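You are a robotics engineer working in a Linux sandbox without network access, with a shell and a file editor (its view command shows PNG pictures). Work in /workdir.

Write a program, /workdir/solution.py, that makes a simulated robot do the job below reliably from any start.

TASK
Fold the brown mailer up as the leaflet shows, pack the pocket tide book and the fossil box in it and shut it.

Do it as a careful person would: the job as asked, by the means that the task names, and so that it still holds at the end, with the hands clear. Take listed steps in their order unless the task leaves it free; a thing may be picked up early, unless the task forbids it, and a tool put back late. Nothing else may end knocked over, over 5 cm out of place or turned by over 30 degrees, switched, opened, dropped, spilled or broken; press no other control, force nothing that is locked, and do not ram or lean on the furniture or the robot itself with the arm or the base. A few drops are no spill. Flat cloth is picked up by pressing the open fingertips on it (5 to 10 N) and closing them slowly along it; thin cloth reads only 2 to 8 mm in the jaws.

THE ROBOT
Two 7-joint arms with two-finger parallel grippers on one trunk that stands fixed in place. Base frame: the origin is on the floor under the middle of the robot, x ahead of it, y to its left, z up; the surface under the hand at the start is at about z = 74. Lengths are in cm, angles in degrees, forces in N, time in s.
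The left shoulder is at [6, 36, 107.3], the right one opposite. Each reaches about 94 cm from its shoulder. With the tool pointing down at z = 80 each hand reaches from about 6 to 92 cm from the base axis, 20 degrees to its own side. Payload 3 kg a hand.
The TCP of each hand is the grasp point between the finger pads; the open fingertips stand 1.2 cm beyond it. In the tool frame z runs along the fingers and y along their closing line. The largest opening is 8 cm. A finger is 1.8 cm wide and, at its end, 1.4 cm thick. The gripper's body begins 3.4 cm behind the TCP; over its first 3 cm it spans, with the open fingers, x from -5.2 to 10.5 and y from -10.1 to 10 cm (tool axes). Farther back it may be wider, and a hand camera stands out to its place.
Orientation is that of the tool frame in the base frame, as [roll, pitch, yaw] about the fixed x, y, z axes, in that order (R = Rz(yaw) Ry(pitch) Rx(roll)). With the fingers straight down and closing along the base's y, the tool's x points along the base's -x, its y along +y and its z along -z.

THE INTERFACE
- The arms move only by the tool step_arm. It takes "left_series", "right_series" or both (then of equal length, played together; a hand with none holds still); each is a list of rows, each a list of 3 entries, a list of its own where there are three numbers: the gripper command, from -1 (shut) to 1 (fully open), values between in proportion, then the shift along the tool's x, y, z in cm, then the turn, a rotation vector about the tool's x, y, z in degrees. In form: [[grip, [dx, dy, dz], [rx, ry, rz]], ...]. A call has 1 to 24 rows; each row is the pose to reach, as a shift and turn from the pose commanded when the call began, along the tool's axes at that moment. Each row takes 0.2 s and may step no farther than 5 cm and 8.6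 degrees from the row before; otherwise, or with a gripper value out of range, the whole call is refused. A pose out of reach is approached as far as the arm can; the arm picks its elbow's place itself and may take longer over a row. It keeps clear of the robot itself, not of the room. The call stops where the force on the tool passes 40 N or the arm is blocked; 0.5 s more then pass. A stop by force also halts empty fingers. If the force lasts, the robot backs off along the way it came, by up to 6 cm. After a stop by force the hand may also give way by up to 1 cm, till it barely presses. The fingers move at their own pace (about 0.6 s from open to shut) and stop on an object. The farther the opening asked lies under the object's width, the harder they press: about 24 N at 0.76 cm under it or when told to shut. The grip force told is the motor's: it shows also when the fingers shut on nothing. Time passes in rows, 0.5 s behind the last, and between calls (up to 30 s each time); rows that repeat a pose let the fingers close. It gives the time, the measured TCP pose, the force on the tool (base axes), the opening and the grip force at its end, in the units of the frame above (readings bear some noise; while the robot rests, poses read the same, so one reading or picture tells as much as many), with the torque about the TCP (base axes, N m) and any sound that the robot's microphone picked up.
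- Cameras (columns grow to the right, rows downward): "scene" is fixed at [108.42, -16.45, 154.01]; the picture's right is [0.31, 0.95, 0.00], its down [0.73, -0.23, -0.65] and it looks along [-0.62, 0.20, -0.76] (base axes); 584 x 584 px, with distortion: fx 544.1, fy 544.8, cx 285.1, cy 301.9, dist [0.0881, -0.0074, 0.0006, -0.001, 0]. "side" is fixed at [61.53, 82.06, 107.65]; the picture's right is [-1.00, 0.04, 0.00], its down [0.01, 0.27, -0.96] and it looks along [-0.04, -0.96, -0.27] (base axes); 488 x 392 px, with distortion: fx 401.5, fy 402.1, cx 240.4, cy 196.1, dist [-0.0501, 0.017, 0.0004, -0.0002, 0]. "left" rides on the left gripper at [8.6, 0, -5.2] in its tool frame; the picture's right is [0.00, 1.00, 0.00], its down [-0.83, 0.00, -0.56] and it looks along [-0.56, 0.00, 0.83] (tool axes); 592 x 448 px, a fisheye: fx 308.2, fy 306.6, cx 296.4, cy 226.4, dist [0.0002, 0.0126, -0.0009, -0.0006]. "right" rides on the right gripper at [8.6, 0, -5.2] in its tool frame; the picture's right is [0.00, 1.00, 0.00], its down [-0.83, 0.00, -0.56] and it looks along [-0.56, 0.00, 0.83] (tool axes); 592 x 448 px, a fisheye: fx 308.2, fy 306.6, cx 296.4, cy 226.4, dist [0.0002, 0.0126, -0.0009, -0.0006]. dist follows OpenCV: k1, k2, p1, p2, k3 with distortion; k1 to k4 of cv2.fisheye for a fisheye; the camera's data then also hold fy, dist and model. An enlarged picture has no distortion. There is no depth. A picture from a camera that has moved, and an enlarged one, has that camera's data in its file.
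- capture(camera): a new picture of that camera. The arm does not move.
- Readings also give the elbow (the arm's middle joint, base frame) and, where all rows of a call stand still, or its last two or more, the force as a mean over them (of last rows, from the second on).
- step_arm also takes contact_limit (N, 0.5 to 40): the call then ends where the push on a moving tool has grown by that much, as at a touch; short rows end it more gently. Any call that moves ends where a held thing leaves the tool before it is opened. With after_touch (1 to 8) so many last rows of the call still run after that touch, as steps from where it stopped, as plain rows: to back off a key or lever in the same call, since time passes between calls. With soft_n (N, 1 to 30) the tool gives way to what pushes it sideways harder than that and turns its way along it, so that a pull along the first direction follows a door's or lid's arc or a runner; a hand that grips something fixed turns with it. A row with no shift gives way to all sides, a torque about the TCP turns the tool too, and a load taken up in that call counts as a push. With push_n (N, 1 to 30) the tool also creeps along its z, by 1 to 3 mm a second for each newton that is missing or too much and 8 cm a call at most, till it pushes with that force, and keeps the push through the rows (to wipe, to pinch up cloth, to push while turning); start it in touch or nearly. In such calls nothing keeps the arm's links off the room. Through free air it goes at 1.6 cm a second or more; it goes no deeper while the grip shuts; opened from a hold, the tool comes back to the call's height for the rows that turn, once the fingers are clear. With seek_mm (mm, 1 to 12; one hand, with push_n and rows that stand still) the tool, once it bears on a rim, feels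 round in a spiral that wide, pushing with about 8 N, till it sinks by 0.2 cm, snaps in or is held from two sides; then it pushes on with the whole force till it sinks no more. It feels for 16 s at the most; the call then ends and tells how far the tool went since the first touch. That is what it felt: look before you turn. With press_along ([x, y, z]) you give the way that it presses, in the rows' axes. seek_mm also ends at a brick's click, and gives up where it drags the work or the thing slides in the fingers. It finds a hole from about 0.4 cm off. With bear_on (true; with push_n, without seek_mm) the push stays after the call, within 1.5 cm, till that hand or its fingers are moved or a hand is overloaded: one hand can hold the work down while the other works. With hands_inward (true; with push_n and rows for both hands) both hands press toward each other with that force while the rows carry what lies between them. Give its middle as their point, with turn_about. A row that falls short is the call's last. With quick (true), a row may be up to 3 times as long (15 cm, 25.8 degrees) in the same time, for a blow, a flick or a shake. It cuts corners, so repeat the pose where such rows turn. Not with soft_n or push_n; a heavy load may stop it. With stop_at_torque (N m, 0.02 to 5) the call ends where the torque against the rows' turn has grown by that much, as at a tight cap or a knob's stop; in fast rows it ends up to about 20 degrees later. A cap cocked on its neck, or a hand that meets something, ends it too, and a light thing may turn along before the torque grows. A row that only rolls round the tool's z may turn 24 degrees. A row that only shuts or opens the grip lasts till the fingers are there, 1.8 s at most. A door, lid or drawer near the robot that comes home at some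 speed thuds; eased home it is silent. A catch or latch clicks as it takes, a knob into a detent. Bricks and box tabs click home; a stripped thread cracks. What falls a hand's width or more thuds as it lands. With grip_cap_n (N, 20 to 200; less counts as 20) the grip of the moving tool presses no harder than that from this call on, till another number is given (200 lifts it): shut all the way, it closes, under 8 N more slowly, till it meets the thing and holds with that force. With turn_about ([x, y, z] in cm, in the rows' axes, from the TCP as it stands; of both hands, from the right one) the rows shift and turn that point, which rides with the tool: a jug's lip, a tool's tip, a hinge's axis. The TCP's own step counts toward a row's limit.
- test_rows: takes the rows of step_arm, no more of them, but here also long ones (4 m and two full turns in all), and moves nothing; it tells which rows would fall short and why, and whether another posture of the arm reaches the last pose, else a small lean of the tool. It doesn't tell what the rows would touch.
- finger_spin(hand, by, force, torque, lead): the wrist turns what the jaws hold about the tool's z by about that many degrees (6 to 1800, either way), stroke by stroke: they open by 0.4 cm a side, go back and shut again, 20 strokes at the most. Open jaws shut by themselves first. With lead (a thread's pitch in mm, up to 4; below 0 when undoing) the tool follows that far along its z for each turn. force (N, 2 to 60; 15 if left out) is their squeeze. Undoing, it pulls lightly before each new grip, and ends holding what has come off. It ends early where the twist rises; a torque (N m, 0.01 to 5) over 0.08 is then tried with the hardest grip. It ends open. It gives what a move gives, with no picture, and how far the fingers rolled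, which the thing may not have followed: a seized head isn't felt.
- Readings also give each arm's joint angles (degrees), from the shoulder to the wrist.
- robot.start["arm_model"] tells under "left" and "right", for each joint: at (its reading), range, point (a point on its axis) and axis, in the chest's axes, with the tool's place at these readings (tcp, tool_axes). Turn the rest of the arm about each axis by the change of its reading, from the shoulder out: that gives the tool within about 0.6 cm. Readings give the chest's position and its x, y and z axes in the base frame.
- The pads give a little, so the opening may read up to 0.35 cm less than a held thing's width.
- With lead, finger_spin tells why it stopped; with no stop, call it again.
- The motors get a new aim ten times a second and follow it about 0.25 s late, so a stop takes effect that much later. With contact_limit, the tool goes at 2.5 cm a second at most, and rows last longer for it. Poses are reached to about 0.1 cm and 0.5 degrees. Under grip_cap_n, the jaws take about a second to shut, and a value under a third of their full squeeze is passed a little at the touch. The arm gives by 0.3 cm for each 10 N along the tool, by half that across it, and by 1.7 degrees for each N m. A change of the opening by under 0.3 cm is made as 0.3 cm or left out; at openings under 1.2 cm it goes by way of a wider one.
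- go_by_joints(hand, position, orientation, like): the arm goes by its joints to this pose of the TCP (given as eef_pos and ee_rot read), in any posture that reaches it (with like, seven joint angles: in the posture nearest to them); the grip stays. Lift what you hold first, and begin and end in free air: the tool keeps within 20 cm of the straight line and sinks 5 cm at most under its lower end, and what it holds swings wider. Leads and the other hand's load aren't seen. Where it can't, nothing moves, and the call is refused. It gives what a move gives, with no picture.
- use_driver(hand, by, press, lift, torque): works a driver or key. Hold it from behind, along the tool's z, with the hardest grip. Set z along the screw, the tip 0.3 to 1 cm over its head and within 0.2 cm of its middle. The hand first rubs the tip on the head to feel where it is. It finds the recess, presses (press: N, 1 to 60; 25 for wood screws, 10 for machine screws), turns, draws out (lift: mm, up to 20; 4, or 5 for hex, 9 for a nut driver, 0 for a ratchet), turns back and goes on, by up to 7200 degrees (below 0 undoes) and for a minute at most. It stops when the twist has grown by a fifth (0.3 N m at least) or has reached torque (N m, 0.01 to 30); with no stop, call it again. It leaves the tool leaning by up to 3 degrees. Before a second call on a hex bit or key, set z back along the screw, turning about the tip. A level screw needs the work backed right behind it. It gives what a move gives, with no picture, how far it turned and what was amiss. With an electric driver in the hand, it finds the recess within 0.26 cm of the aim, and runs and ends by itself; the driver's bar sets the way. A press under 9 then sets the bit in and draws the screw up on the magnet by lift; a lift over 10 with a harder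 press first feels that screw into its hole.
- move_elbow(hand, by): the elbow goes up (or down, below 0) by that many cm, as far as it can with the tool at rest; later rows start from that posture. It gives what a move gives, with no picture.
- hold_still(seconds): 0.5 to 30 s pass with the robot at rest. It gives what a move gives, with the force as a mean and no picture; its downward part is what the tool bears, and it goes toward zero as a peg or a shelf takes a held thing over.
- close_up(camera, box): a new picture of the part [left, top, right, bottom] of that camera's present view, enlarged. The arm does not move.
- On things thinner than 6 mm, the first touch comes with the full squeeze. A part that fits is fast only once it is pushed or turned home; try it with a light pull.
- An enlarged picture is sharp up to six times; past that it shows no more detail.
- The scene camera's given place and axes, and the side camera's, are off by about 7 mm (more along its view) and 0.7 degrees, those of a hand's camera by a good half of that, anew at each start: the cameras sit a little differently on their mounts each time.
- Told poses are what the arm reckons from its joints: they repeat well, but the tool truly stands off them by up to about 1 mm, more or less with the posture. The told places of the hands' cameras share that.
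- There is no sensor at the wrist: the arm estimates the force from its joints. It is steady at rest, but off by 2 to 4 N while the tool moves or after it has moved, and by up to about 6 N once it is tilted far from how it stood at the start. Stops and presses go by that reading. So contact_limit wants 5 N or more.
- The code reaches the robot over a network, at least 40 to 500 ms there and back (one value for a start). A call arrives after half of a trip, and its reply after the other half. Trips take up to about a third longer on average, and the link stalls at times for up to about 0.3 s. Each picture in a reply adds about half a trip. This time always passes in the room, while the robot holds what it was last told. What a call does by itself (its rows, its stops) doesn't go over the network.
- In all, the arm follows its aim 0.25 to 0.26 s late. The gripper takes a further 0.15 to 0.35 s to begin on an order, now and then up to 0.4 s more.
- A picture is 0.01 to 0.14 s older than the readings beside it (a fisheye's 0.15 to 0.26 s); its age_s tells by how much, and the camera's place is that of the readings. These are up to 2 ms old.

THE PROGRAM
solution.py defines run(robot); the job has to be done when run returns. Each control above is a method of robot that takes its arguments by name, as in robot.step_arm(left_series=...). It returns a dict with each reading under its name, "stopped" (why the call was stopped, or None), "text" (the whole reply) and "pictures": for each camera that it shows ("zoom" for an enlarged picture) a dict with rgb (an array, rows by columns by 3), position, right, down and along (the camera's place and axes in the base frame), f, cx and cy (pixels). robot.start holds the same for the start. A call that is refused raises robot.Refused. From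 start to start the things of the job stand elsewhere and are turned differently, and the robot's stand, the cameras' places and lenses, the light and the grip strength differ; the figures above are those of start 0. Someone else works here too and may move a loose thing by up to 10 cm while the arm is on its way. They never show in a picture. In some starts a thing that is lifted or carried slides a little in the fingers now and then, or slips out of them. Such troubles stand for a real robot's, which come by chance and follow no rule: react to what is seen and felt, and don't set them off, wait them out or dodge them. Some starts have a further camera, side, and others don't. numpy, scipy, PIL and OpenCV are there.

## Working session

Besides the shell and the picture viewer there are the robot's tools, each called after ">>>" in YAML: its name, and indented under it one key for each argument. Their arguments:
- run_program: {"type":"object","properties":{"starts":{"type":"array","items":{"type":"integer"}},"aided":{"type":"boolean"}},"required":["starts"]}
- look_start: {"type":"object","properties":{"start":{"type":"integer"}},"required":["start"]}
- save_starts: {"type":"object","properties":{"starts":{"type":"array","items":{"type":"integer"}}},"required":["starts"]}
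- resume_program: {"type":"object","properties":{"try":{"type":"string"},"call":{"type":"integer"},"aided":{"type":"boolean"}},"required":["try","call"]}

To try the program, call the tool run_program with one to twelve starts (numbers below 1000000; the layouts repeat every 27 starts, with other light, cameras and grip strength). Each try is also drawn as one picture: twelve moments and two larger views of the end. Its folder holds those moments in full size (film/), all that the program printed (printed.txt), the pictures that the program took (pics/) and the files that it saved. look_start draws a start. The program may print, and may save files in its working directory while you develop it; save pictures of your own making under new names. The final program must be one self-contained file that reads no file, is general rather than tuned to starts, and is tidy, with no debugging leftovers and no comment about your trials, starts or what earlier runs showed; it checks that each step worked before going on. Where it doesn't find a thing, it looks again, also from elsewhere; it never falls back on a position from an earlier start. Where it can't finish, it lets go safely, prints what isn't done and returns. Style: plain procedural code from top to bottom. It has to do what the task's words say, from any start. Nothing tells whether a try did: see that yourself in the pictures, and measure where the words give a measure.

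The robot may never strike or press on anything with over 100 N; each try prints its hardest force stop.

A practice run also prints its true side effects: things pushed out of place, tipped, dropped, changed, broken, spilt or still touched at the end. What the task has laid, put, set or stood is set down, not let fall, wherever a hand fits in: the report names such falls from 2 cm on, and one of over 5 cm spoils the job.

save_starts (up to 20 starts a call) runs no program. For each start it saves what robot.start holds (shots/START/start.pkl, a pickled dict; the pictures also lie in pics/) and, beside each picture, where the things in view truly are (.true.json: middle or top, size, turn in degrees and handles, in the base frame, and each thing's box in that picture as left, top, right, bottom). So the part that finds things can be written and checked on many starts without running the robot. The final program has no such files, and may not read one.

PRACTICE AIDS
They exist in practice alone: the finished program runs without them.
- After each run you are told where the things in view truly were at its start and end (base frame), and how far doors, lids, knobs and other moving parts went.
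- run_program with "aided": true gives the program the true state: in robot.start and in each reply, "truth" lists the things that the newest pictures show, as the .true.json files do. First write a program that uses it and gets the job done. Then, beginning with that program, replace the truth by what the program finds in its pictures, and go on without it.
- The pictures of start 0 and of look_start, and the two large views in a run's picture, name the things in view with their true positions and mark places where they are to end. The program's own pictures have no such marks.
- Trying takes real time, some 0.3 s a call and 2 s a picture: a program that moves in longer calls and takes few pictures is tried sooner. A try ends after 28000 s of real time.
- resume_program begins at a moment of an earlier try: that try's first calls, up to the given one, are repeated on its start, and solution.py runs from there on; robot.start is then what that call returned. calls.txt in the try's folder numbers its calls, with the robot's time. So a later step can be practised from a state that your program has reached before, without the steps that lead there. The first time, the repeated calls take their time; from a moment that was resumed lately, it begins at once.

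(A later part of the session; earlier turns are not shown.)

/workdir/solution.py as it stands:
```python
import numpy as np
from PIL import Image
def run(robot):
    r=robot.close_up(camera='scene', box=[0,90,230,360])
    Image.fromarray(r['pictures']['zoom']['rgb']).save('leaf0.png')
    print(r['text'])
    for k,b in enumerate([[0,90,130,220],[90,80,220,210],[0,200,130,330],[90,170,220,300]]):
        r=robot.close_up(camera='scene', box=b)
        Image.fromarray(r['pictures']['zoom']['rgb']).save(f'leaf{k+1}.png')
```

>>> run_program:
  starts: [4]
  aided: true

```text
start 4: the program ran to its end; ended at 1 s after 5 calls; force stops 0; side effects: none; picture: runs/002_start4/film.png
truly, at the start (base frame, cm): brown mailer middle [48.2, 1.3, 74.1], turned -86.0 degrees; pocket tide book middle [58.4, 36.8, 75.6], turned 102.0 degrees; brown mailer inside top [48.6, 1.3, 74.3], turned -86.0 degrees; fossil box middle [54.7, -29.5, 75.6], turned -62.0 degrees; brown mailer right inner wall middle [49.6, -17.0, 74.1], turned to 0.0 degrees (shut 90.0, open 0.0); loan board middle [54.7, -29.5, 74.4], turned -159.0 degrees; brown mailer right wall top middle [49.4, -13.8, 74.1], turned to 0.0 degrees (shut 90.0, open 0.0); brown mailer right back ear middle [57.5, -9.0, 74.1], turned to 0.0 degrees (shut 90.0, open 0.0); brown mailer right outer wall middle [49.1, -10.5, 74.1], turned to -0.0 degrees (shut 90.0, open 0.0); brown mailer right lid wing middle [66.1, -7.2, 74.1], turned to 0.0 degrees (shut 90.0, open 0.0); brown mailer left inner wall middle [46.8, 19.5, 74.1], turned to 0.0 degrees (shut 90.0, open 0.0); brown mailer right front ear middle [40.6, -10.3, 74.1], turned to -0.0 degrees (shut 90.0, open 0.0); brown mailer left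 wall top middle [47.0, 16.3, 74.1], turned to 0.0 degrees (shut 90.0, open 0.0); brown mailer left back ear middle [55.8, 12.9, 74.1], turned to 0.0 degrees (shut 90.0, open 0.0); loan board middle [58.4, 36.8, 74.4], turned 18.0 degrees; brown mailer left outer wall middle [47.3, 13.0, 74.1], turned to -0.0 degrees (shut 90.0, open 0.0)
truly, at the end (base frame, cm): brown mailer middle [48.2, 1.3, 74.1], turned -86.0 degrees; pocket tide book middle [58.4, 36.8, 75.6], turned 102.0 degrees; brown mailer inside top [48.6, 1.3, 74.3], turned -86.0 degrees; fossil box middle [54.7, -29.5, 75.6], turned -62.0 degrees; brown mailer right inner wall middle [49.6, -17.0, 74.1], turned to 0.0 degrees (shut 90.0, open 0.0); loan board middle [54.7, -29.5, 74.4], turned -159.0 degrees; brown mailer right wall top middle [49.4, -13.8, 74.1], turned to 0.0 degrees (shut 90.0, open 0.0); brown mailer right back ear middle [57.5, -9.0, 74.1], turned to 0.0 degrees (shut 90.0, open 0.0); brown mailer right outer wall middle [49.1, -10.5, 74.1], turned to -0.0 degrees (shut 90.0, open 0.0); brown mailer right lid wing middle [66.1, -7.2, 74.1], turned to 0.0 degrees (shut 90.0, open 0.0); brown mailer left inner wall middle [46.8, 19.5, 74.1], turned to 0.0 degrees (shut 90.0, open 0.0); brown mailer right front ear middle [40.6, -10.3, 74.1], turned to -0.0 degrees (shut 90.0, open 0.0); brown mailer left wall top middle [47.0, 16.3, 74.1], turned to 0.0 degrees (shut 90.0, open 0.0); brown mailer left back ear middle [55.8, 12.9, 74.1], turned to 0.0 degrees (shut 90.0, open 0.0); loan board middle [58.4, 36.8, 74.4], turned 18.0 degrees; brown mailer left outer wall middle [47.3, 13.0, 74.1], turned to -0.0 degrees (shut 90.0, open 0.0)
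truly, parts that move: brown mailer right inner wall turns from 90 (shut) to 0 (open) degrees: 0 at the start, 0 to 0 on the way, 0 at the end; brown mailer right wall top turns from 90 (shut) to 0 (open) degrees: 0 at the start, 0 to 0 on the way, 0 at the end; brown mailer right back ear turns from 90 (shut) to 0 (open) degrees: 0 at the start, 0 to 0 on the way, 0 at the end; brown mailer right outer wall turns from 90 (shut) to 0 (open) degrees: -0 at the start, -0 to -0 on the way, -0 at the end; brown mailer right lid wing turns from 90 (shut) to 0 (open) degrees: 0 at the start, 0 to 0 on the way, 0 at the end; brown mailer left inner wall turns from 90 (shut) to 0 (open) degrees: 0 at the start, 0 to 0 on the way, 0 at the end; brown mailer right front ear turns from 90 (shut) to 0 (open) degrees: -0 at the start, -0 to -0 on the way, -0 at the end; brown mailer left wall top turns from 90 (shut) to 0 (open) degrees: 0 at the start, 0 to 0 on the way, 0 at the end
2.18 times; it has an f, cx and cy of its own
```

```bash
cd /workdir; find runs | head -50; cat runs/002_start4/printed.txt | head -40; cat runs/002_start4/calls.txt
```

```text
runs
runs/002_start4
runs/002_start4/leaf2.png
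runs/002_start4/film
runs/002_start4/film/01_0s.png
runs/002_start4/film/06_1s.png
runs/002_start4/film/03_0s.png
runs/002_start4/film/08_1s.png
runs/002_start4/film/11_1s.png
runs/002_start4/film/02_0s.png
runs/002_start4/film/00_0s.png
runs/002_start4/film/04_0s.png
runs/002_start4/film/07_1s.png
runs/002_start4/film/10_1s.png
runs/002_start4/film/05_0s.png
runs/002_start4/film/09_1s.png
runs/002_start4/calls.txt
runs/002_start4/solution.py
runs/002_start4/leaf1.png
runs/002_start4/leaf0.png
runs/002_start4/leaf4.png
runs/002_start4/printed.txt
runs/002_start4/leaf3.png
runs/002_start4/pics
runs/002_start4/pics/004_zoom.png
runs/002_start4/pics/000_scene.png
runs/002_start4/pics/003_zoom.json
runs/002_start4/pics/005_zoom.png
runs/002_start4/pics/000_left.json
runs/002_start4/pics/000_left.png
runs/002_start4/pics/002_zoom.json
runs/002_start4/pics/000_scene.json
runs/002_start4/pics/000_right.png
runs/002_start4/pics/001_zoom.png
runs/002_start4/pics/001_zoom.json
runs/002_start4/pics/004_zoom.json
runs/002_start4/pics/000_side.json
runs/002_start4/pics/003_zoom.png
runs/002_start4/pics/002_zoom.png
runs/002_start4/pics/005_zoom.json
runs/002_start4/pics/000_right.json
runs/002_start4/pics/000_side.png
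runs/002_start4/film.png
2.18 times; it has an f, cx and cy of its own
1 0.1 s close_up
2 0.3 s close_up
3 0.6 s close_up
4 0.8 s close_up
5 1.1 s close_up
```

View /workdir/runs/002_start4/film.png

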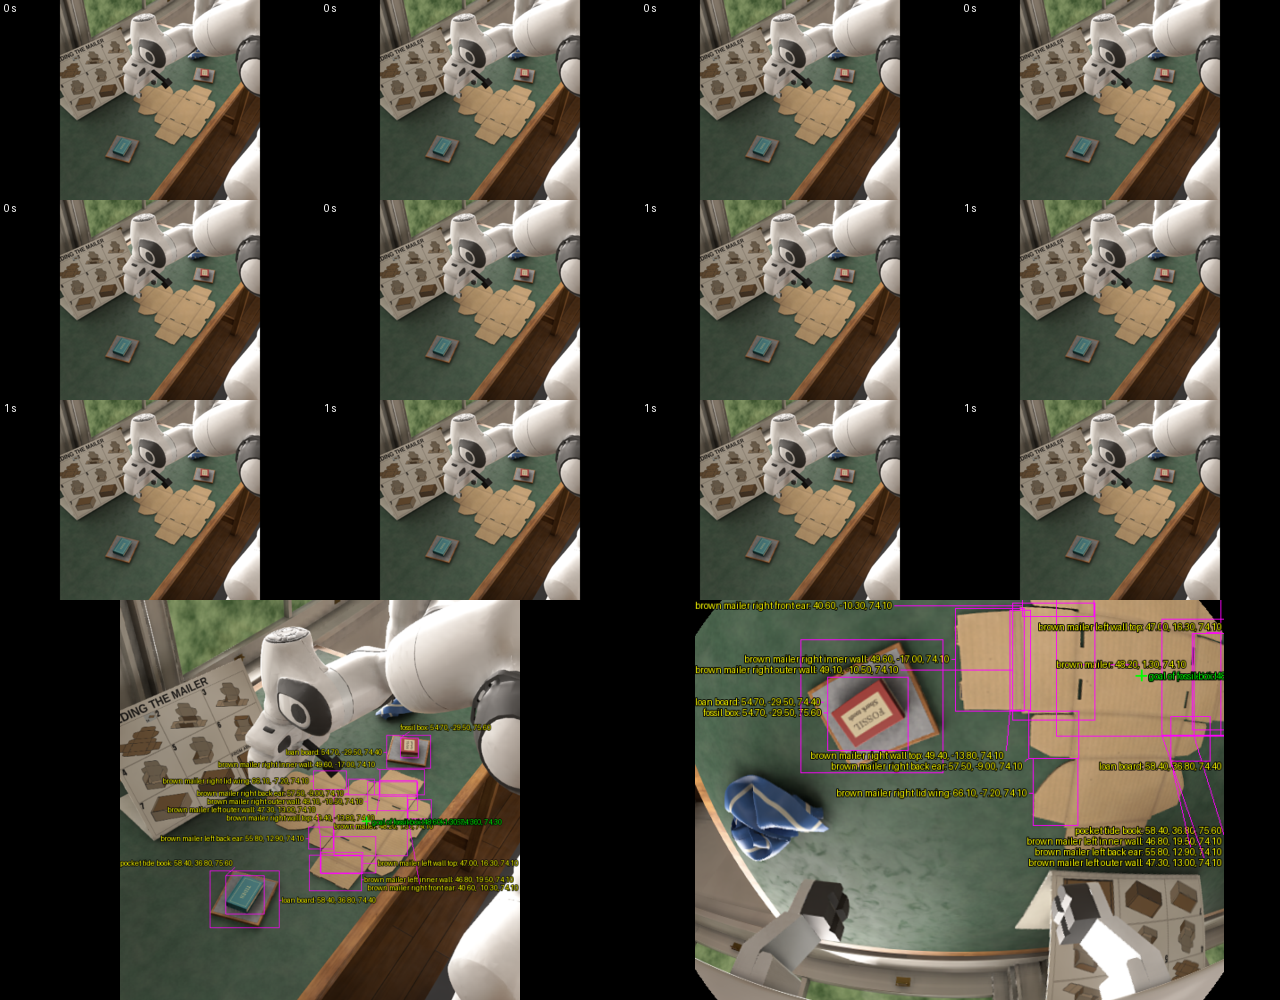

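```bash
cd /workdir/runs/002_start4; python3 -c "
from PIL import Image
ims=[Image.open(f'leaf{i}.png') for i in range(1,5)]
print([i.size for i in ims])
W=Image.new('RGB',(2*584,2*584))
for i,im in enumerate(ims): W.paste(im,((i%2)*584,(i//2)*584))
W.save('/workdir/tmp/m.png')
"; cat pics/001_zoom.json
```

```text
[(584, 584), (584, 584), (584, 584), (584, 584)]
{"position": [4.41, 84.86, 169.1], "right": [-0.8125, -0.5829, 0.0], "down": [-0.404, 0.5631, -0.7209], "along": [0.4203, -0.5858, -0.693], "f": 1688.7, "cx": 649.6, "cy": 457.7, "age_s": 0.124}
```

View /workdir/tmp/m.png

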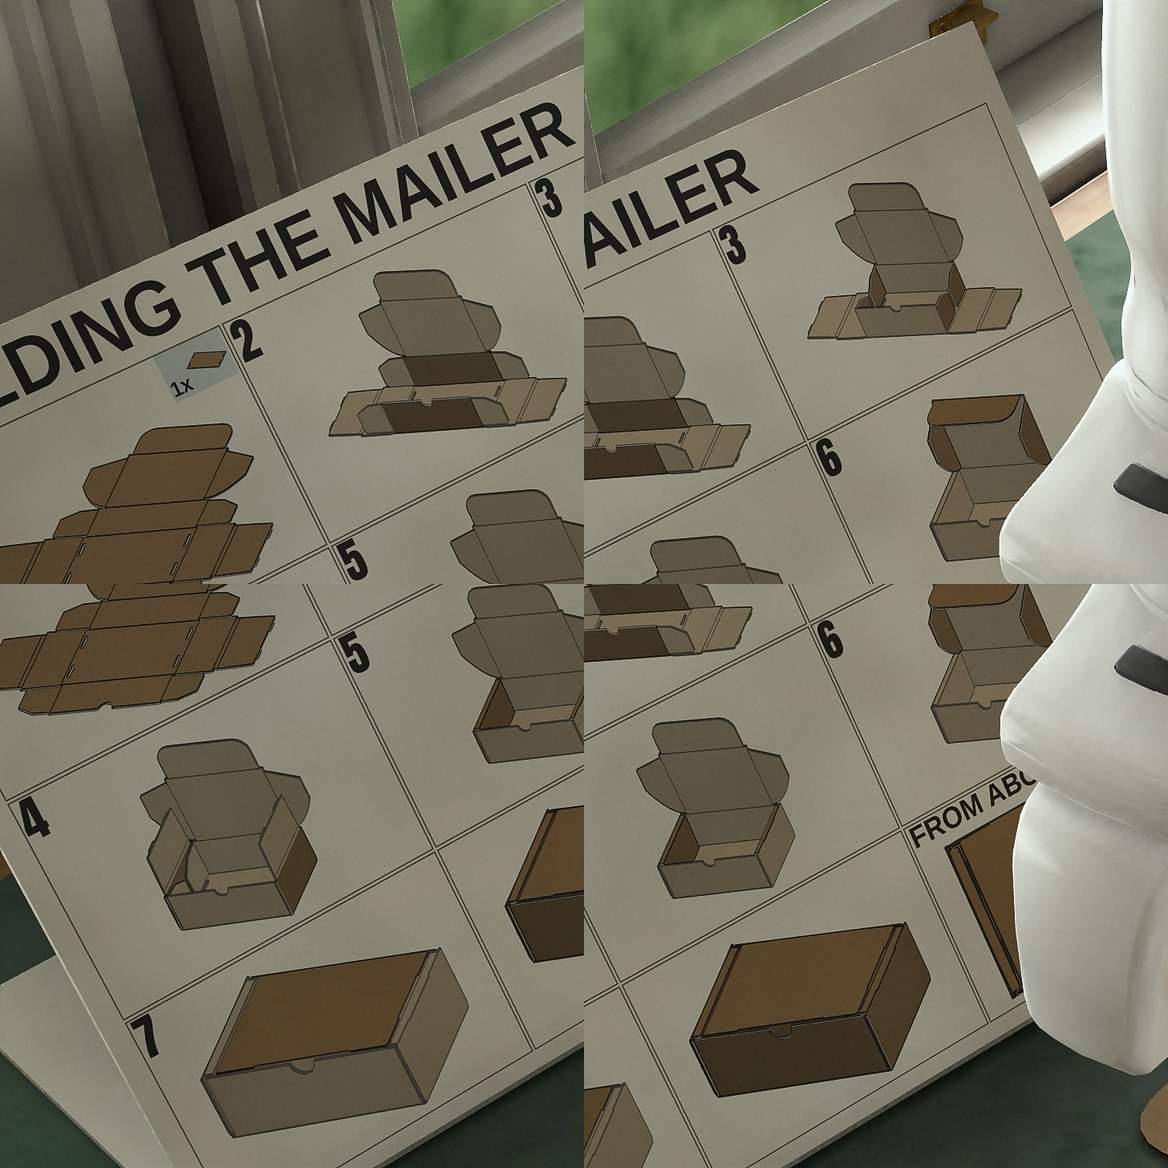

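```bash
cd /workdir; mkdir -p dev; cat > dev/lib0.py <<'E'
import numpy as np, cv2, json, pickle, time
from PIL import Image
from scipy.spatial.transform import Rotation as Rot, Slerp
np.set_printoptions(precision=2, suppress=True, linewidth=160)
HANDS=('left','right')
class S: pass
S.cmd={}; S.grip={}; S.last=None; S.truth={}
def pose_of(r,h):
    return np.array(r[h+'_eef_pos'],float), Rot.from_euler('xyz',r[h+'_ee_rot'],degrees=True).as_matrix()
def note(r):
    S.last=r
    for t in r.get('truth') or []:
        S.truth[t['name']]=t
    return r
def init(robot):
    S.robot=robot; note(robot.start)
    for h in HANDS:
        S.cmd[h]=pose_of(robot.start,h); S.grip[h]=float(np.clip(robot.start[h+'_finger_gap']/4-1,-1,1))
def save(r,cam,name):
    p=r['pictures'][cam]
    Image.fromarray(p['rgb']).save(name+'.png')
    pickle.dump(p,open(name+'.pkl','wb'))
def interp(a,b,step=4.5,turn=8.0):
    (p0,R0),(p1,R1)=a,b
    rv=Rot.from_matrix(R0.T@R1).as_rotvec()
    n=max(1,int(np.ceil(max(np.linalg.norm(p1-p0)/step,np.degrees(np.linalg.norm(rv))/turn))))
    return n,(lambda t:(p0+(p1-p0)*t,R0@Rot.from_rotvec(rv*t).as_matrix()))
def play(paths,**kw):
    """paths: hand -> list of (pos,R,grip)"""
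    n=max(len(v) for v in paths.values())
    paths={h:list(v)+[v[-1]]*(n-len(v)) for h,v in paths.items()}
    k=int(np.ceil(n/24)); m=int(np.ceil(n/k))
    for i in range(0,n,m):
        a={}
        for h,v in paths.items():
            p0,R0=S.cmd[h]
            a[h+'_series']=[[float(g),(R0.T@(p-p0)).tolist(),Rot.from_matrix(R0.T@R).as_rotvec(degrees=True).tolist()] for p,R,g in v[i:i+m]]
        r=note(S.robot.step_arm(**a,**kw))
        for h,v in paths.items():
            p,R,g=v[i:i+m][-1]; S.cmd[h]=(p,R); S.grip[h]=g
            if r['stopped']: S.cmd[h]=pose_of(r,h)
        if r['stopped']:
            print('STOP',r['stopped']); break
    return r
def go(goals,step=4.5,turn=8.0,hold=0,**kw):
    """goals: hand -> (pos,R[,grip])"""
    fs={h:interp(S.cmd[h],(np.array(g[0],float),g[1]),step,turn) for h,g in goals.items()}
    n=max(f[0] for f in fs.values())
    return play({h:[fs[h][1](min(1,(i+1)/n))+((goals[h][2] if len(goals[h])>2 else S.grip[h]),) for i in range(n+hold)] for h in goals},**kw)
def Rz(a): return Rot.from_euler('z',a,degrees=True).as_matrix()
def Rx(a): return Rot.from_euler('x',a,degrees=True).as_matrix()
def Ry(a): return Rot.from_euler('y',a,degrees=True).as_matrix()
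DOWN=np.diag([-1.,1,-1])
E
cat > dev/e1.py <<'E'
def run(robot):
    init(robot)
    print(robot.start.keys()); print([t['name'] for t in robot.start['truth']])
    t0=time.time()
    r=go({'left':([45,40,105],DOWN,-1),'right':([66,0,112],Ry(34)@DOWN)})
    print(time.time()-t0); print(r['text']); print(r.keys(), r['pictures'].keys())
    t0=time.time()
    r=note(robot.capture(camera='right')); print(r['text']); save(r,'right','top0'); print(time.time()-t0)
    print([t['name'] for t in r['truth']])
    r=go({'right':([62,3,100],Ry(34)@DOWN)},hold=2)
    r=note(robot.capture(camera='right')); save(r,'right','top1')
    print([t['name'] for t in r['truth']])
    k=0
    for y in (30,160,290):
        for x in (110,230,350):
            t0=time.time()
            r=note(robot.close_up(camera='right',box=[x,y,x+150,y+150])); save(r,'zoom',f'z{k}'); k+=1
            print(time.time()-t0, r['text'])
    r=go({'right':([72,-3,103],Ry(-5)@DOWN)},hold=2)
    r=note(robot.capture(camera='right')); save(r,'right','leaf')
    r=note(robot.close_up(camera='right',box=[130,60,480,330])); save(r,'zoom','leafz')
    for n,t in S.truth.items(): print(t)
E
cat > mk.sh <<'E'
#!/bin/bash
cd /workdir; cat "${@/#/dev/}" > solution.py; python3 -m py_compile solution.py
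E
chmod +x mk.sh; ./mk.sh lib0.py e1.py
```

```text
(no output)
```

>>> run_program:
  starts: [0]
  aided: true

```text
start 0: the program ran to its end; ended at 14 s after 16 calls; force stops 0; side effects: none; picture: runs/003_start0/film.png
truly, at the start (base frame, cm): brown mailer middle [49.6, 3.9, 74.1], turned -98.0 degrees; pocket tide book middle [64.6, 28.4, 75.6], turned 113.0 degrees; brown mailer inside top [50.0, 3.8, 74.3], turned -98.0 degrees; fossil box middle [55.1, -28.9, 75.6], turned -147.0 degrees; brown mailer left inner wall middle [52.2, 22.0, 74.1], turned to 0.0 degrees (shut 90.0, open 0.0); brown mailer left wall top middle [51.7, 18.8, 74.1], turned to 0.0 degrees (shut 90.0, open 0.0); brown mailer left outer wall middle [51.3, 15.5, 74.1], turned to -0.0 degrees (shut 90.0, open 0.0); brown mailer left back ear middle [59.5, 13.5, 74.1], turned to 0.0 degrees (shut 90.0, open 0.0); loan board middle [64.6, 28.4, 74.4], turned 29.0 degrees; brown mailer left front ear middle [42.8, 15.9, 74.1], turned to -0.0 degrees (shut 90.0, open 0.0); brown mailer left lid wing middle [67.9, 11.1, 74.1], turned to 0.0 degrees (shut 90.0, open 0.0); brown mailer right back ear middle [56.4, -8.2, 74.1], turned to 0.0 degrees (shut 90.0, open 0.0); brown mailer back wall middle [58.1, 2.6, 74.1], turned to -0.0 degrees (shut 90.0, open 0.0); brown mailer right lid wing middle [65.1, -8.4, 74.1], turned to 0.0 degrees (shut 90.0, open 0.0); brown mailer right inner wall middle [46.9, -14.3, 74.1], turned to 0.0 degrees (shut 90.0, open 0.0); brown mailer right wall top middle [47.4, -11.1, 74.1], turned to 0.0 degrees (shut 90.0, open 0.0)
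truly, at the end (base frame, cm): brown mailer middle [49.6, 3.9, 74.1], turned -98.0 degrees; pocket tide book middle [64.6, 28.4, 75.6], turned 113.0 degrees; brown mailer inside top [50.0, 3.8, 74.3], turned -98.0 degrees; fossil box middle [55.1, -28.9, 75.6], turned -147.0 degrees; brown mailer right lid wing middle [65.1, -8.4, 74.1], turned to 0.0 degrees (shut 90.0, open 0.0); brown mailer tuck flap middle [74.4, 0.2, 74.1], turned to -0.0 degrees (shut 90.0, open 0.0); brown mailer lid middle [66.4, 1.4, 74.1], turned to -0.0 degrees (shut 90.0, open 0.0); mailer leaflet middle [94.2, 1.5, 87.3], turned -104.0 degrees; brown mailer right back ear middle [56.4, -8.2, 74.1], turned to 0.0 degrees (shut 90.0, open 0.0); brown mailer back wall middle [58.1, 2.6, 74.1], turned to -0.0 degrees (shut 90.0, open 0.0); brown mailer left lid wing middle [67.9, 11.1, 74.1], turned to 0.0 degrees (shut 90.0, open 0.0); brown mailer left inner wall middle [52.2, 22.0, 74.1], turned to 0.0 degrees (shut 90.0, open 0.0); brown mailer left wall top middle [51.7, 18.8, 74.1], turned to 0.0 degrees (shut 90.0, open 0.0); loan board middle [64.6, 28.4, 74.4], turned 29.0 degrees; brown mailer left back ear middle [59.5, 13.5, 74.1], turned to 0.0 degrees (shut 90.0, open 0.0); brown mailer right outer wall middle [47.9, -7.8, 74.1], turned to -0.0 degrees (shut 90.0, open 0.0)
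truly, parts that move: brown mailer left inner wall turns from 90 (shut) to 0 (open) degrees: 0 at the start, 0 to 0 on the way, 0 at the end; brown mailer left wall top turns from 90 (shut) to 0 (open) degrees: 0 at the start, 0 to 0 on the way, 0 at the end; brown mailer left outer wall turns from 90 (shut) to 0 (open) degrees: -0 at the start, -0 to -0 on the way, -0 at the end; brown mailer left back ear turns from 90 (shut) to 0 (open) degrees: 0 at the start, 0 to 0 on the way, 0 at the end; brown mailer left front ear turns from 90 (shut) to 0 (open) degrees: -0 at the start, -0 to -0 on the way, -0 at the end; brown mailer left lid wing turns from 90 (shut) to 0 (open) degrees: 0 at the start, 0 to 0 on the way, 0 at the end; brown mailer right back ear turns from 90 (shut) to 0 (open) degrees: 0 at the start, 0 to 0 on the way, 0 at the end; brown mailer back wall turns from 90 (shut) to 0 (open) degrees: -0 at the start, -0 to -0 on the way, -0 at the end
ow': 0.0, 'shut_open': [90.0, 0.0]}
{'name': 'loan board', 'centre': [64.6, 28.4, 74.4], 'size': [11.0, 12.0, 0.8], 'yaw': 29.0, 'tilt': 0, 'foot_top_z': [74.0, 74.8]}
{'name': 'brown mailer left front ear', 'centre': [42.8, 15.9, 74.1], 'handles': [[43.4, 17.8, 74.1]], 'moves': 'turns', 'axis': [0.99, -0.14, 0.0], 'pivot': [42.2, 13.5, 74.1], 'now': -0.0, 'shut_open': [90.0, 0.0]}
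{'name': 'brown mailer left lid wing', 'centre': [67.9, 11.1, 74.1], 'handles': [[69.4, 13.0, 74.1]], 'moves': 'turns', 'axis': [0.99, -0.14, 0.0], 'pivot': [67.4, 9.0, 74.1], 'now': 0.0, 'shut_open': [90.0, 0.0]}
{'name': 'brown mailer right back ear', 'centre': [56.4, -8.2, 74.1], 'handles': [[55.7, -10.1, 74.1]], 'moves': 'turns', 'axis': [-0.99, 0.14, 0.0], 'pivot': [56.9, -5.8, 74.1], 'now': 0.0, 'shut_open': [90.0, 0.0]}
{'name': 'brown mailer back wall', 'centre': [58.1, 2.6, 74.1], 'moves': 'turns', 'axis': [-0.14, -0.99, 0.0], 'pivot': [55.2, 3.0, 74.1], 'now': -0.0, 'shut_open': [90.0, 0.0]}
{'name': 'brown mailer right lid wing', 'centre': [65.1, -8.4, 74.1], 'handles': [[65.9, -10.6, 74.1]], 'moves': 'turns', 'axis': [-0.99, 0.14, 0.0], 'pivot': [65.2, -6.2, 74.1], 'now': 0.0, 'shut_open': [90.0, 0.0]}
{'name': 'brown mailer right inner wall', 'centre': [46.9, -14.3, 74.1], 'handles': [[46.6, -16.4, 74.1]], 'moves': 'turns', 'axis': [-0.99, 0.14, 0.0], 'pivot': [47.3, -11.4, 74.1], 'now': 0.0, 'shut_open': [90.0, 0.0]}
{'name': 'brown mailer right wall top', 'centre': [47.4, -11.1, 74.1], 'moves': 'turns', 'axis': [-0.99, 0.14, 0.0], 'pivot': [47.4, -10.7, 74.1], 'now': 0.0, 'shut_open': [90.0, 0.0]}
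{'name': 'brown mailer lid', 'centre': [66.4, 1.4, 74.1], 'moves': 'turns', 'axis': [-0.14, -0.99, 0.0], 'pivot': [61.0, 2.2, 74.1], 'now': -0.0, 'shut_open': [90.0, 0.0]}
{'name': 'brown mailer tuck flap', 'centre': [74.4, 0.2, 74.1], 'handles': [[76.2, 0.0, 74.1]], 'moves': 'turns', 'axis': [-0.14, -0.99, 0.0], 'pivot': [71.8, 0.6, 74.1], 'now': -0.0, 'shut_open': [90.0, 0.0]}
{'name': 'brown mailer right outer wall', 'centre': [47.9, -7.8, 74.1], 'moves': 'turns', 'axis': [-0.99, 0.14, 0.0], 'pivot': [48.3, -4.9, 74.1], 'now': -0.0, 'shut_open': [90.0, 0.0]}
{'name': 'brown mailer front wall', 'centre': [41.1, 5.1, 74.1], 'moves': 'turns', 'axis': [0.14, 0.99, 0.0], 'pivot': [44.0, 4.7, 74.1], 'now': 0.0, 'shut_open': [90.0, 0.0]}
{'name': 'mailer leaflet', 'centre': [94.2, 1.5, 87.3], 'size': [42.0, 19.3, 26.5], 'yaw': -104.0, 'tilt': 0, 'foot_top_z': [74.0, 100.5]}
```

```bash
cd /workdir/runs/003_start0; head -60 printed.txt | cut -c1-400; cat calls.txt; ls pics; python3 -c "
from PIL import Image
ims=[Image.open(f'{i}.png') for i in ['top0','top1','leaf','leafz']]
print([i.size for i in ims])
W=Image.new('RGB',(2*592,2*460))
for i,im in enumerate(ims): W.paste(im,((i%2)*592,(i//2)*460))
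W.save('/workdir/tmp/m.png')
"
```

```text
dict_keys(['stopped', 'text', 'clock', 'left_eef_pos', 'left_ee_rot', 'left_wrist_force', 'left_moment', 'left_finger_gap', 'left_grasp_force', 'left_joint angles', 'left_elbow', 'right_eef_pos', 'right_ee_rot', 'right_wrist_force', 'right_moment', 'right_finger_gap', 'right_grasp_force', 'right_joint angles', 'right_elbow', 'chest position', 'chest axes', 'truth', 'pictures', 'arm_model'])
['brown mailer', 'pocket tide book', 'brown mailer inside', 'fossil box', 'brown mailer left inner wall', 'brown mailer left wall top', 'brown mailer left outer wall', 'brown mailer left back ear', 'loan board', 'brown mailer left front ear', 'brown mailer left lid wing', 'brown mailer right back ear', 'brown mailer back wall', 'brown mailer right lid wing', 'brown mailer right inner wall', 'brown
1.4341979026794434
clock: 2.2
left_eef_pos: [46.89, 36.74, 103.97]
left_ee_rot: [179.9, 0.1, -180.0]
left_wrist_force: [-1.2, -0.4, -0.3]
left_moment: [0.07, 0.06, -0.05]
left_finger_gap: 0.0
left_grasp_force: 18.7
left_joint angles: [3.5, -22.1, -4.4, 146.6, -2.1, 55.4, 0.7]
left_elbow: [1.81, 36.89, 139.68]
right_eef_pos: [64.3, -3.19, 110.37]
right_ee_rot: [-179.9, -27.3, 179.9]
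right_wrist_force: [0.1, -1.7, -2.6]
right_moment: [0.23, 0.13, -0.14]
right_finger_gap: 8.01
right_grasp_force: 0.0
right_joint angles: [21.8, 51.7, 9.1, 33.3, 6.5, 119.4, 31.1]
right_elbow: [33.2, -23.7, 120.49]
right hand out of reach, approached as far as the arm can: row 5 (row 5: the arm is stretched; short by 0.6 cm and 1.0 degrees)
left joints allow a turn about the tool's z of: [250.0, -170.0]
right joints allow a turn about the tool's z of: [90.0, -250.0]
chest position: [-0.02, 0.0, 107.29]
chest axes: [[1.0, 0.0001, 0.0001], [-0.0001, 1.0, 0.0], [-0.0001, 0.0, 1.0]]
dict_keys(['stopped', 'text', 'clock', 'left_eef_pos', 'left_ee_rot', 'left_wrist_force', 'left_moment', 'left_finger_gap', 'left_grasp_force', 'left_joint angles', 'left_elbow', 'right_eef_pos', 'right_ee_rot', 'right_wrist_force', 'right_moment', 'right_finger_gap', 'right_grasp_force', 'right_joint angles', 'right_elbow', 'right hand out of reach, approached as far as the arm can', "left joints
taken
1.066291093826294
['brown mailer', 'pocket tide book', 'brown mailer inside', 'fossil box', 'brown mailer left inner wall', 'brown mailer left wall top', 'loan board', 'brown mailer lid', 'brown mailer right lid wing', 'brown mailer left front ear', 'brown mailer left outer wall', 'brown mailer back wall', 'brown mailer right back ear', 'brown mailer tuck flap', 'brown mailer left lid wing', 'brown mailer left back
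['brown mailer', 'pocket tide book', 'brown mailer inside', 'fossil box', 'brown mailer back wall', 'brown mailer lid', 'brown mailer right lid wing', 'brown mailer right back ear', 'brown mailer tuck flap', 'brown mailer left lid wing', 'brown mailer left back ear', 'brown mailer right outer wall', 'brown mailer right wall top', 'brown mailer left outer wall', 'brown mailer right inner wall', 'br
1.0485773086547852 2.68 times; it has an f, cx and cy of its own
1.0769436359405518 3.13 times; it has an f, cx and cy of its own
1.1041295528411865 2.55 times; it has an f, cx and cy of its own
1.0515341758728027 3.25 times; it has an f, cx and cy of its own
1.0915892124176025 3.75 times; it has an f, cx and cy of its own
1.1406936645507812 3.08 times; it has an f, cx and cy of its own
1.149393081665039 2.49 times; it has an f, cx and cy of its own
1.1333253383636475 2.96 times; it has an f, cx and cy of its own
1.106595754623413 2.39 times; it has an f, cx and cy of its own
{'name': 'brown mailer', 'centre': [49.6, 3.9, 74.1], 'size': [17.6, 11.3, 0.3], 'yaw': -98.0, 'tilt': 0, 'foot_top_z': [74.0, 74.3]}
{'name': 'pocket tide book', 'centre': [64.6, 28.4, 75.6], 'size': [7.6, 5.2, 1.7], 'yaw': 113.0, 'tilt': 0, 'foot_top_z': [74.8, 76.5]}
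{'name': 'brown mailer inside', 'top': [50.0, 3.8, 74.3], 'size': [13.2, 8.6], 'yaw': -98.0}
{'name': 'fossil box', 'centre': [55.1, -28.9, 75.6], 'size': [6.6, 4.8, 1.7], 'yaw': -147.0, 'tilt': 0, 'foot_top_z': [74.8, 76.5]}
{'name': 'brown mailer left inner wall', 'centre': [52.2, 22.0, 74.1], 'handles': [[52.5, 24.1, 74.1]], 'moves': 'turns', 'axis': [0.99, -0.14, 0.0], 'pivot': [51.8, 19.1, 74.1], 'now': 0.0, 'shut_open': [90.0, 0.0]}
{'name': 'brown mailer left wall top', 'centre': [51.7, 18.8, 74.1], 'moves': 'turns', 'axis': [0.99, -0.14, 0.0], 'pivot': [51.7, 18.4, 74.1], 'now': 0.0, 'shut_open': [90.0, 0.0]}
{'name': 'brown mailer left outer wall', 'centre': [51.3, 15.5, 74.1], 'moves': 'turns', 'axis': [0.99, -0.14, 0.0], 'pivot': [50.8, 12.6, 74.1], 'now': -0.0, 'shut_open': [90.0, 0.0]}
{'name': 'brown mailer left back ear', 'centre': [59.5, 13.5, 74.1], 'handles': [[59.4, 15.5, 74.1]], 'moves': 'turns', 'axis': [0.99, -0.14, 0.0], 'pivot': [59.4, 11.0, 74.1], 'now': 0.0, 'shut_open': [90.0, 0.0]}
{'name': 'loan board', 'centre': [64.6, 28.4, 74.4], 'size': [11.0, 12.0, 0.8], 'yaw': 29.0, 'tilt': 0, 'foot_top_z': [74.0, 74.8]}
{'name': 'brown mailer left front ear', 'centre': [42.8, 15.9, 74.1], 'handles': [[43.4, 17.8, 74.1]], 'moves': 'turns', 'axis': [0.99, -0.14, 0.0], 'pivot': [42.2, 13.5, 74.1], 'now': -0.0, 'shut_open': [90.0, 0.0]}
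{'name': 'brown mailer left lid wing', 'centre': [67.9, 11.1, 74.1], 'handles': [[69.4, 13.0, 74.1]], 'moves': 'turns', 'axis': [0.99, -0.14, 0.0], 'pivot': [67.4, 9.0, 74.1], 'now': 0.0, 'shut_open': [90.0, 0.0]}
{'name': 'brown mailer right back ear', 'centre': [56.4, -8.2, 74.1], 'handles': [[55.7, -10.1, 74.1]], 'moves': 'turns', 'axis': [-0.99, 0.14, 0.0], 'pivot': [56.9, -5.8, 74.1], 'now': 0.0, 'shut_open': [90.0, 0.0]}
{'name': 'brown mailer back wall', 'centre': [58.1, 2.6, 74.1], 'moves': 'turns', 'axis': [-0.14, -0.99, 0.0], 'pivot': [55.2, 3.0, 74.1], 'now': -0.0, 'shut_open': [90.0, 0.0]}
{'name': 'brown mailer right lid wing', 'centre': [65.1, -8.4, 74.1], 'handles': [[65.9, -10.6, 74.1]], 'moves': 'turns', 'axis': [-0.99, 0.14, 0.0], 'pivot': [65.2, -6.2, 74.1], 'now': 0.0, 'shut_open': [90.0, 0.0]}
{'name': 'brown mailer right inner wall', 'centre': [46.9, -14.3, 74.1], 'handles': [[46.6, -16.4, 74.1]], 'moves': 'turns', 'axis': [-0.99, 0.14, 0.0], 'pivot': [47.3, -11.4, 74.1], 'now': 0.0, 'shut_open': [90.0, 0.0]}
{'name': 'brown mailer right wall top', 'centre': [47.4, -11.1, 74.1], 'moves': 'turns', 'axis': [-0.99, 0.14, 0.0], 'pivot': [47.4, -10.7, 74.1], 'now': 0.0, 'shut_open': [90.0, 0.0]}
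{'name': 'brown mailer lid', 'centre': [66.4, 1.4, 74.1], 'moves': 'turns', 'axis': [-0.14, -0.99, 0.0], 'pivot': [61.0, 2.2, 74.1], 'now': -0.0, 'shut_open': [90.0, 0.0]}
{'name': 'brown mailer tuck flap', 'centre': [74.4, 0.2, 74.1], 'handles': [[76.2, 0.0, 74.1]], 'moves': 'turns', 'axis': [-0.14, -0.99, 0.0], 'pivot': [71.8, 0.6, 74.1], 'now': -0.0, 'shut_open': [90.0, 0.0]}
{'name': 'brown mailer right outer wall', 'centre': [47.9, -7.8, 74.1], 'moves': 'turns', 'axis': [-0.99, 0.14, 0.0], 'pivot': [48.3, -4.9, 74.1], 'now': -0.0, 'shut_open': [90.0, 0.0]}
{'name': 'brown mailer front wall', 'centre': [41.1, 5.1, 74.1], 'moves': 'turns', 'axis': [0.14, 0.99, 0.0], 'pivot': [44.0, 4.7, 74.1], 'now': 0.0, 'shut_open': [90.0, 0.0]}
{'name': 'mailer leaflet', 'centre': [94.2, 1.5, 87.3], 'size': [42.0, 19.3, 26.5], 'yaw': -104.0, 'tilt': 0, 'foot_top_z': [74.0, 100.5]}
1 2.2 s step_arm
2 2.5 s capture
3 4.7 s step_arm
4 5.0 s capture
5 5.6 s close_up
6 6.2 s close_up
7 6.9 s close_up
8 7.5 s close_up
9 8.2 s close_up
10 8.8 s close_up
11 9.5 s close_up
12 10.1 s close_up
13 10.7 s close_up
14 13.3 s step_arm
15 13.6 s capture
16 14.1 s close_up
000_left.json
000_left.png
000_right.json
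000_right.png
000_scene.json
000_scene.png
000_side.json
000_side.png
002_right.json
002_right.png
004_right.json
004_right.png
006_zoom.json
006_zoom.png
007_zoom.json
007_zoom.png
008_zoom.json
008_zoom.png
009_zoom.json
009_zoom.png
010_zoom.json
010_zoom.png
011_zoom.json
011_zoom.png
012_zoom.json
012_zoom.png
013_zoom.json
013_zoom.png
015_zoom.json
015_zoom.png
017_right.json
017_right.png
018_zoom.json
018_zoom.png
[(592, 448), (592, 448), (592, 448), (592, 592)]
```

View /workdir/tmp/m.png

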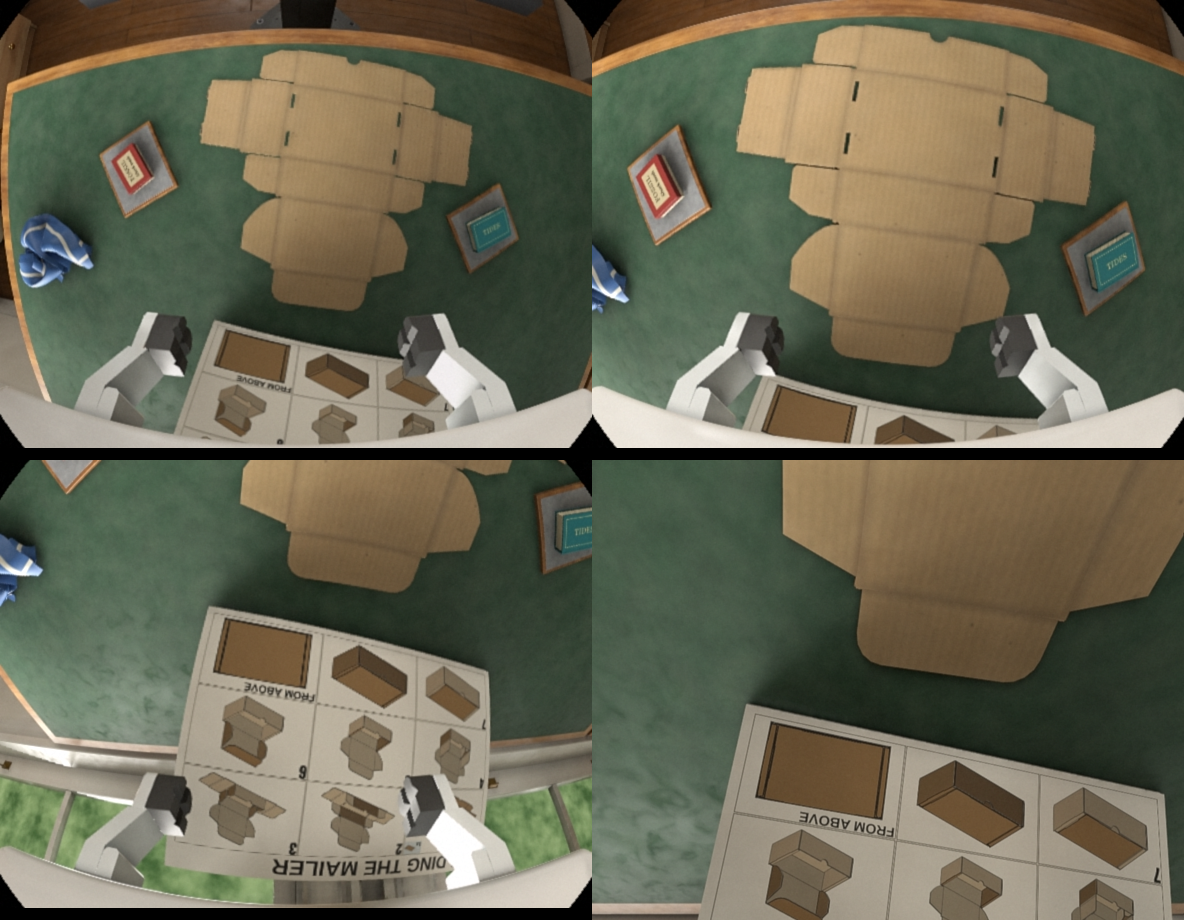

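```bash
cd /workdir; sed -n '22p' runs/003_start0/printed.txt | cut -c380-; cat > dev/cam.py <<'E'
import numpy as np, cv2, pickle
def project(pic, P):
    P=np.asarray(P,float); d=P-np.asarray(pic['position'])
    x,y,z=d@np.asarray(pic['right']),d@np.asarray(pic['down']),d@np.asarray(pic['along'])
    k=pic.get('dist'); fy=pic.get('fy',pic['f'])
    if pic.get('model')=='fisheye':
        r=np.hypot(x,y)+1e-9; t=np.arctan2(r,z)
        s=t*(1+k[0]*t**2+k[1]*t**4+k[2]*t**6+k[3]*t**8)/r; a,b=x*s,y*s
    else:
        z=np.maximum(z,1e-3); a,b=x/z,y/z
        if k is not None:
            r2=a*a+b*b; s=1+k[0]*r2+k[1]*r2**2+k[4]*r2**3
            a,b=a*s+2*k[2]*a*b+k[3]*(r2+2*a*a), b*s+k[2]*(r2+2*b*b)+2*k[3]*a*b
    return np.stack([pic['f']*a+pic['cx'],fy*b+pic['cy']],-1)
E
cat > tmp/mos.py <<'E'
import sys; sys.path.insert(0,'dev')
from cam import *
from PIL import Image
c=np.array([49.6,3.9,74.3]); a=np.radians(-98); U=np.array([np.cos(a),np.sin(a),0]); V=np.array([-np.sin(a),np.cos(a),0])
sc=36
us=np.arange(-23,23,1/sc); vs=np.arange(30,-13,-1/sc)
uu,vv=np.meshgrid(us,vs); P=c+uu[...,None]*U+vv[...,None]*V
p=pickle.load(open('runs/003_start0/top1.pkl','rb')); q=project(p,P).astype(np.float32)
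out=cv2.remap(p['rgb'],q[...,0],q[...,1],cv2.INTER_CUBIC)
best=np.zeros(uu.shape)
for k in range(9):
    p=pickle.load(open(f'runs/003_start0/z{k}.pkl','rb')); q=project(p,P).astype(np.float32)
    h,w=p['rgb'].shape[:2]
    m=np.minimum(np.minimum(q[...,0],w-1-q[...,0]),np.minimum(q[...,1],h-1-q[...,1]))
    im=cv2.remap(p['rgb'],q[...,0],q[...,1],cv2.INTER_CUBIC)
    s=m>best; out[s]=im[s]; best[s]=m[s]
np.save('tmp/mos.npy',out)
o=out.copy()
for u in range(-22,23,2):
    x=int((u+23)*sc); cv2.line(o,(x,0),(x,14),(255,255,0),1); cv2.putText(o,str(u),(x-10,28),0,0.5,(255,255,0),1)
for v in range(-12,30,2):
    y=int((30-v)*sc); cv2.line(o,(0,y),(14,y),(255,255,0),1); cv2.putText(o,str(v),(16,y+5),0,0.5,(255,255,0),1)
for u in range(-22,23,2):
  for v in range(-12,30,2): cv2.circle(o,(int((u+23)*sc),int((30-v)*sc)),1,(255,255,255),-1)
Image.fromarray(o).save('tmp/m.png')
E
python3 tmp/mos.py
```

```text
(no output)
```

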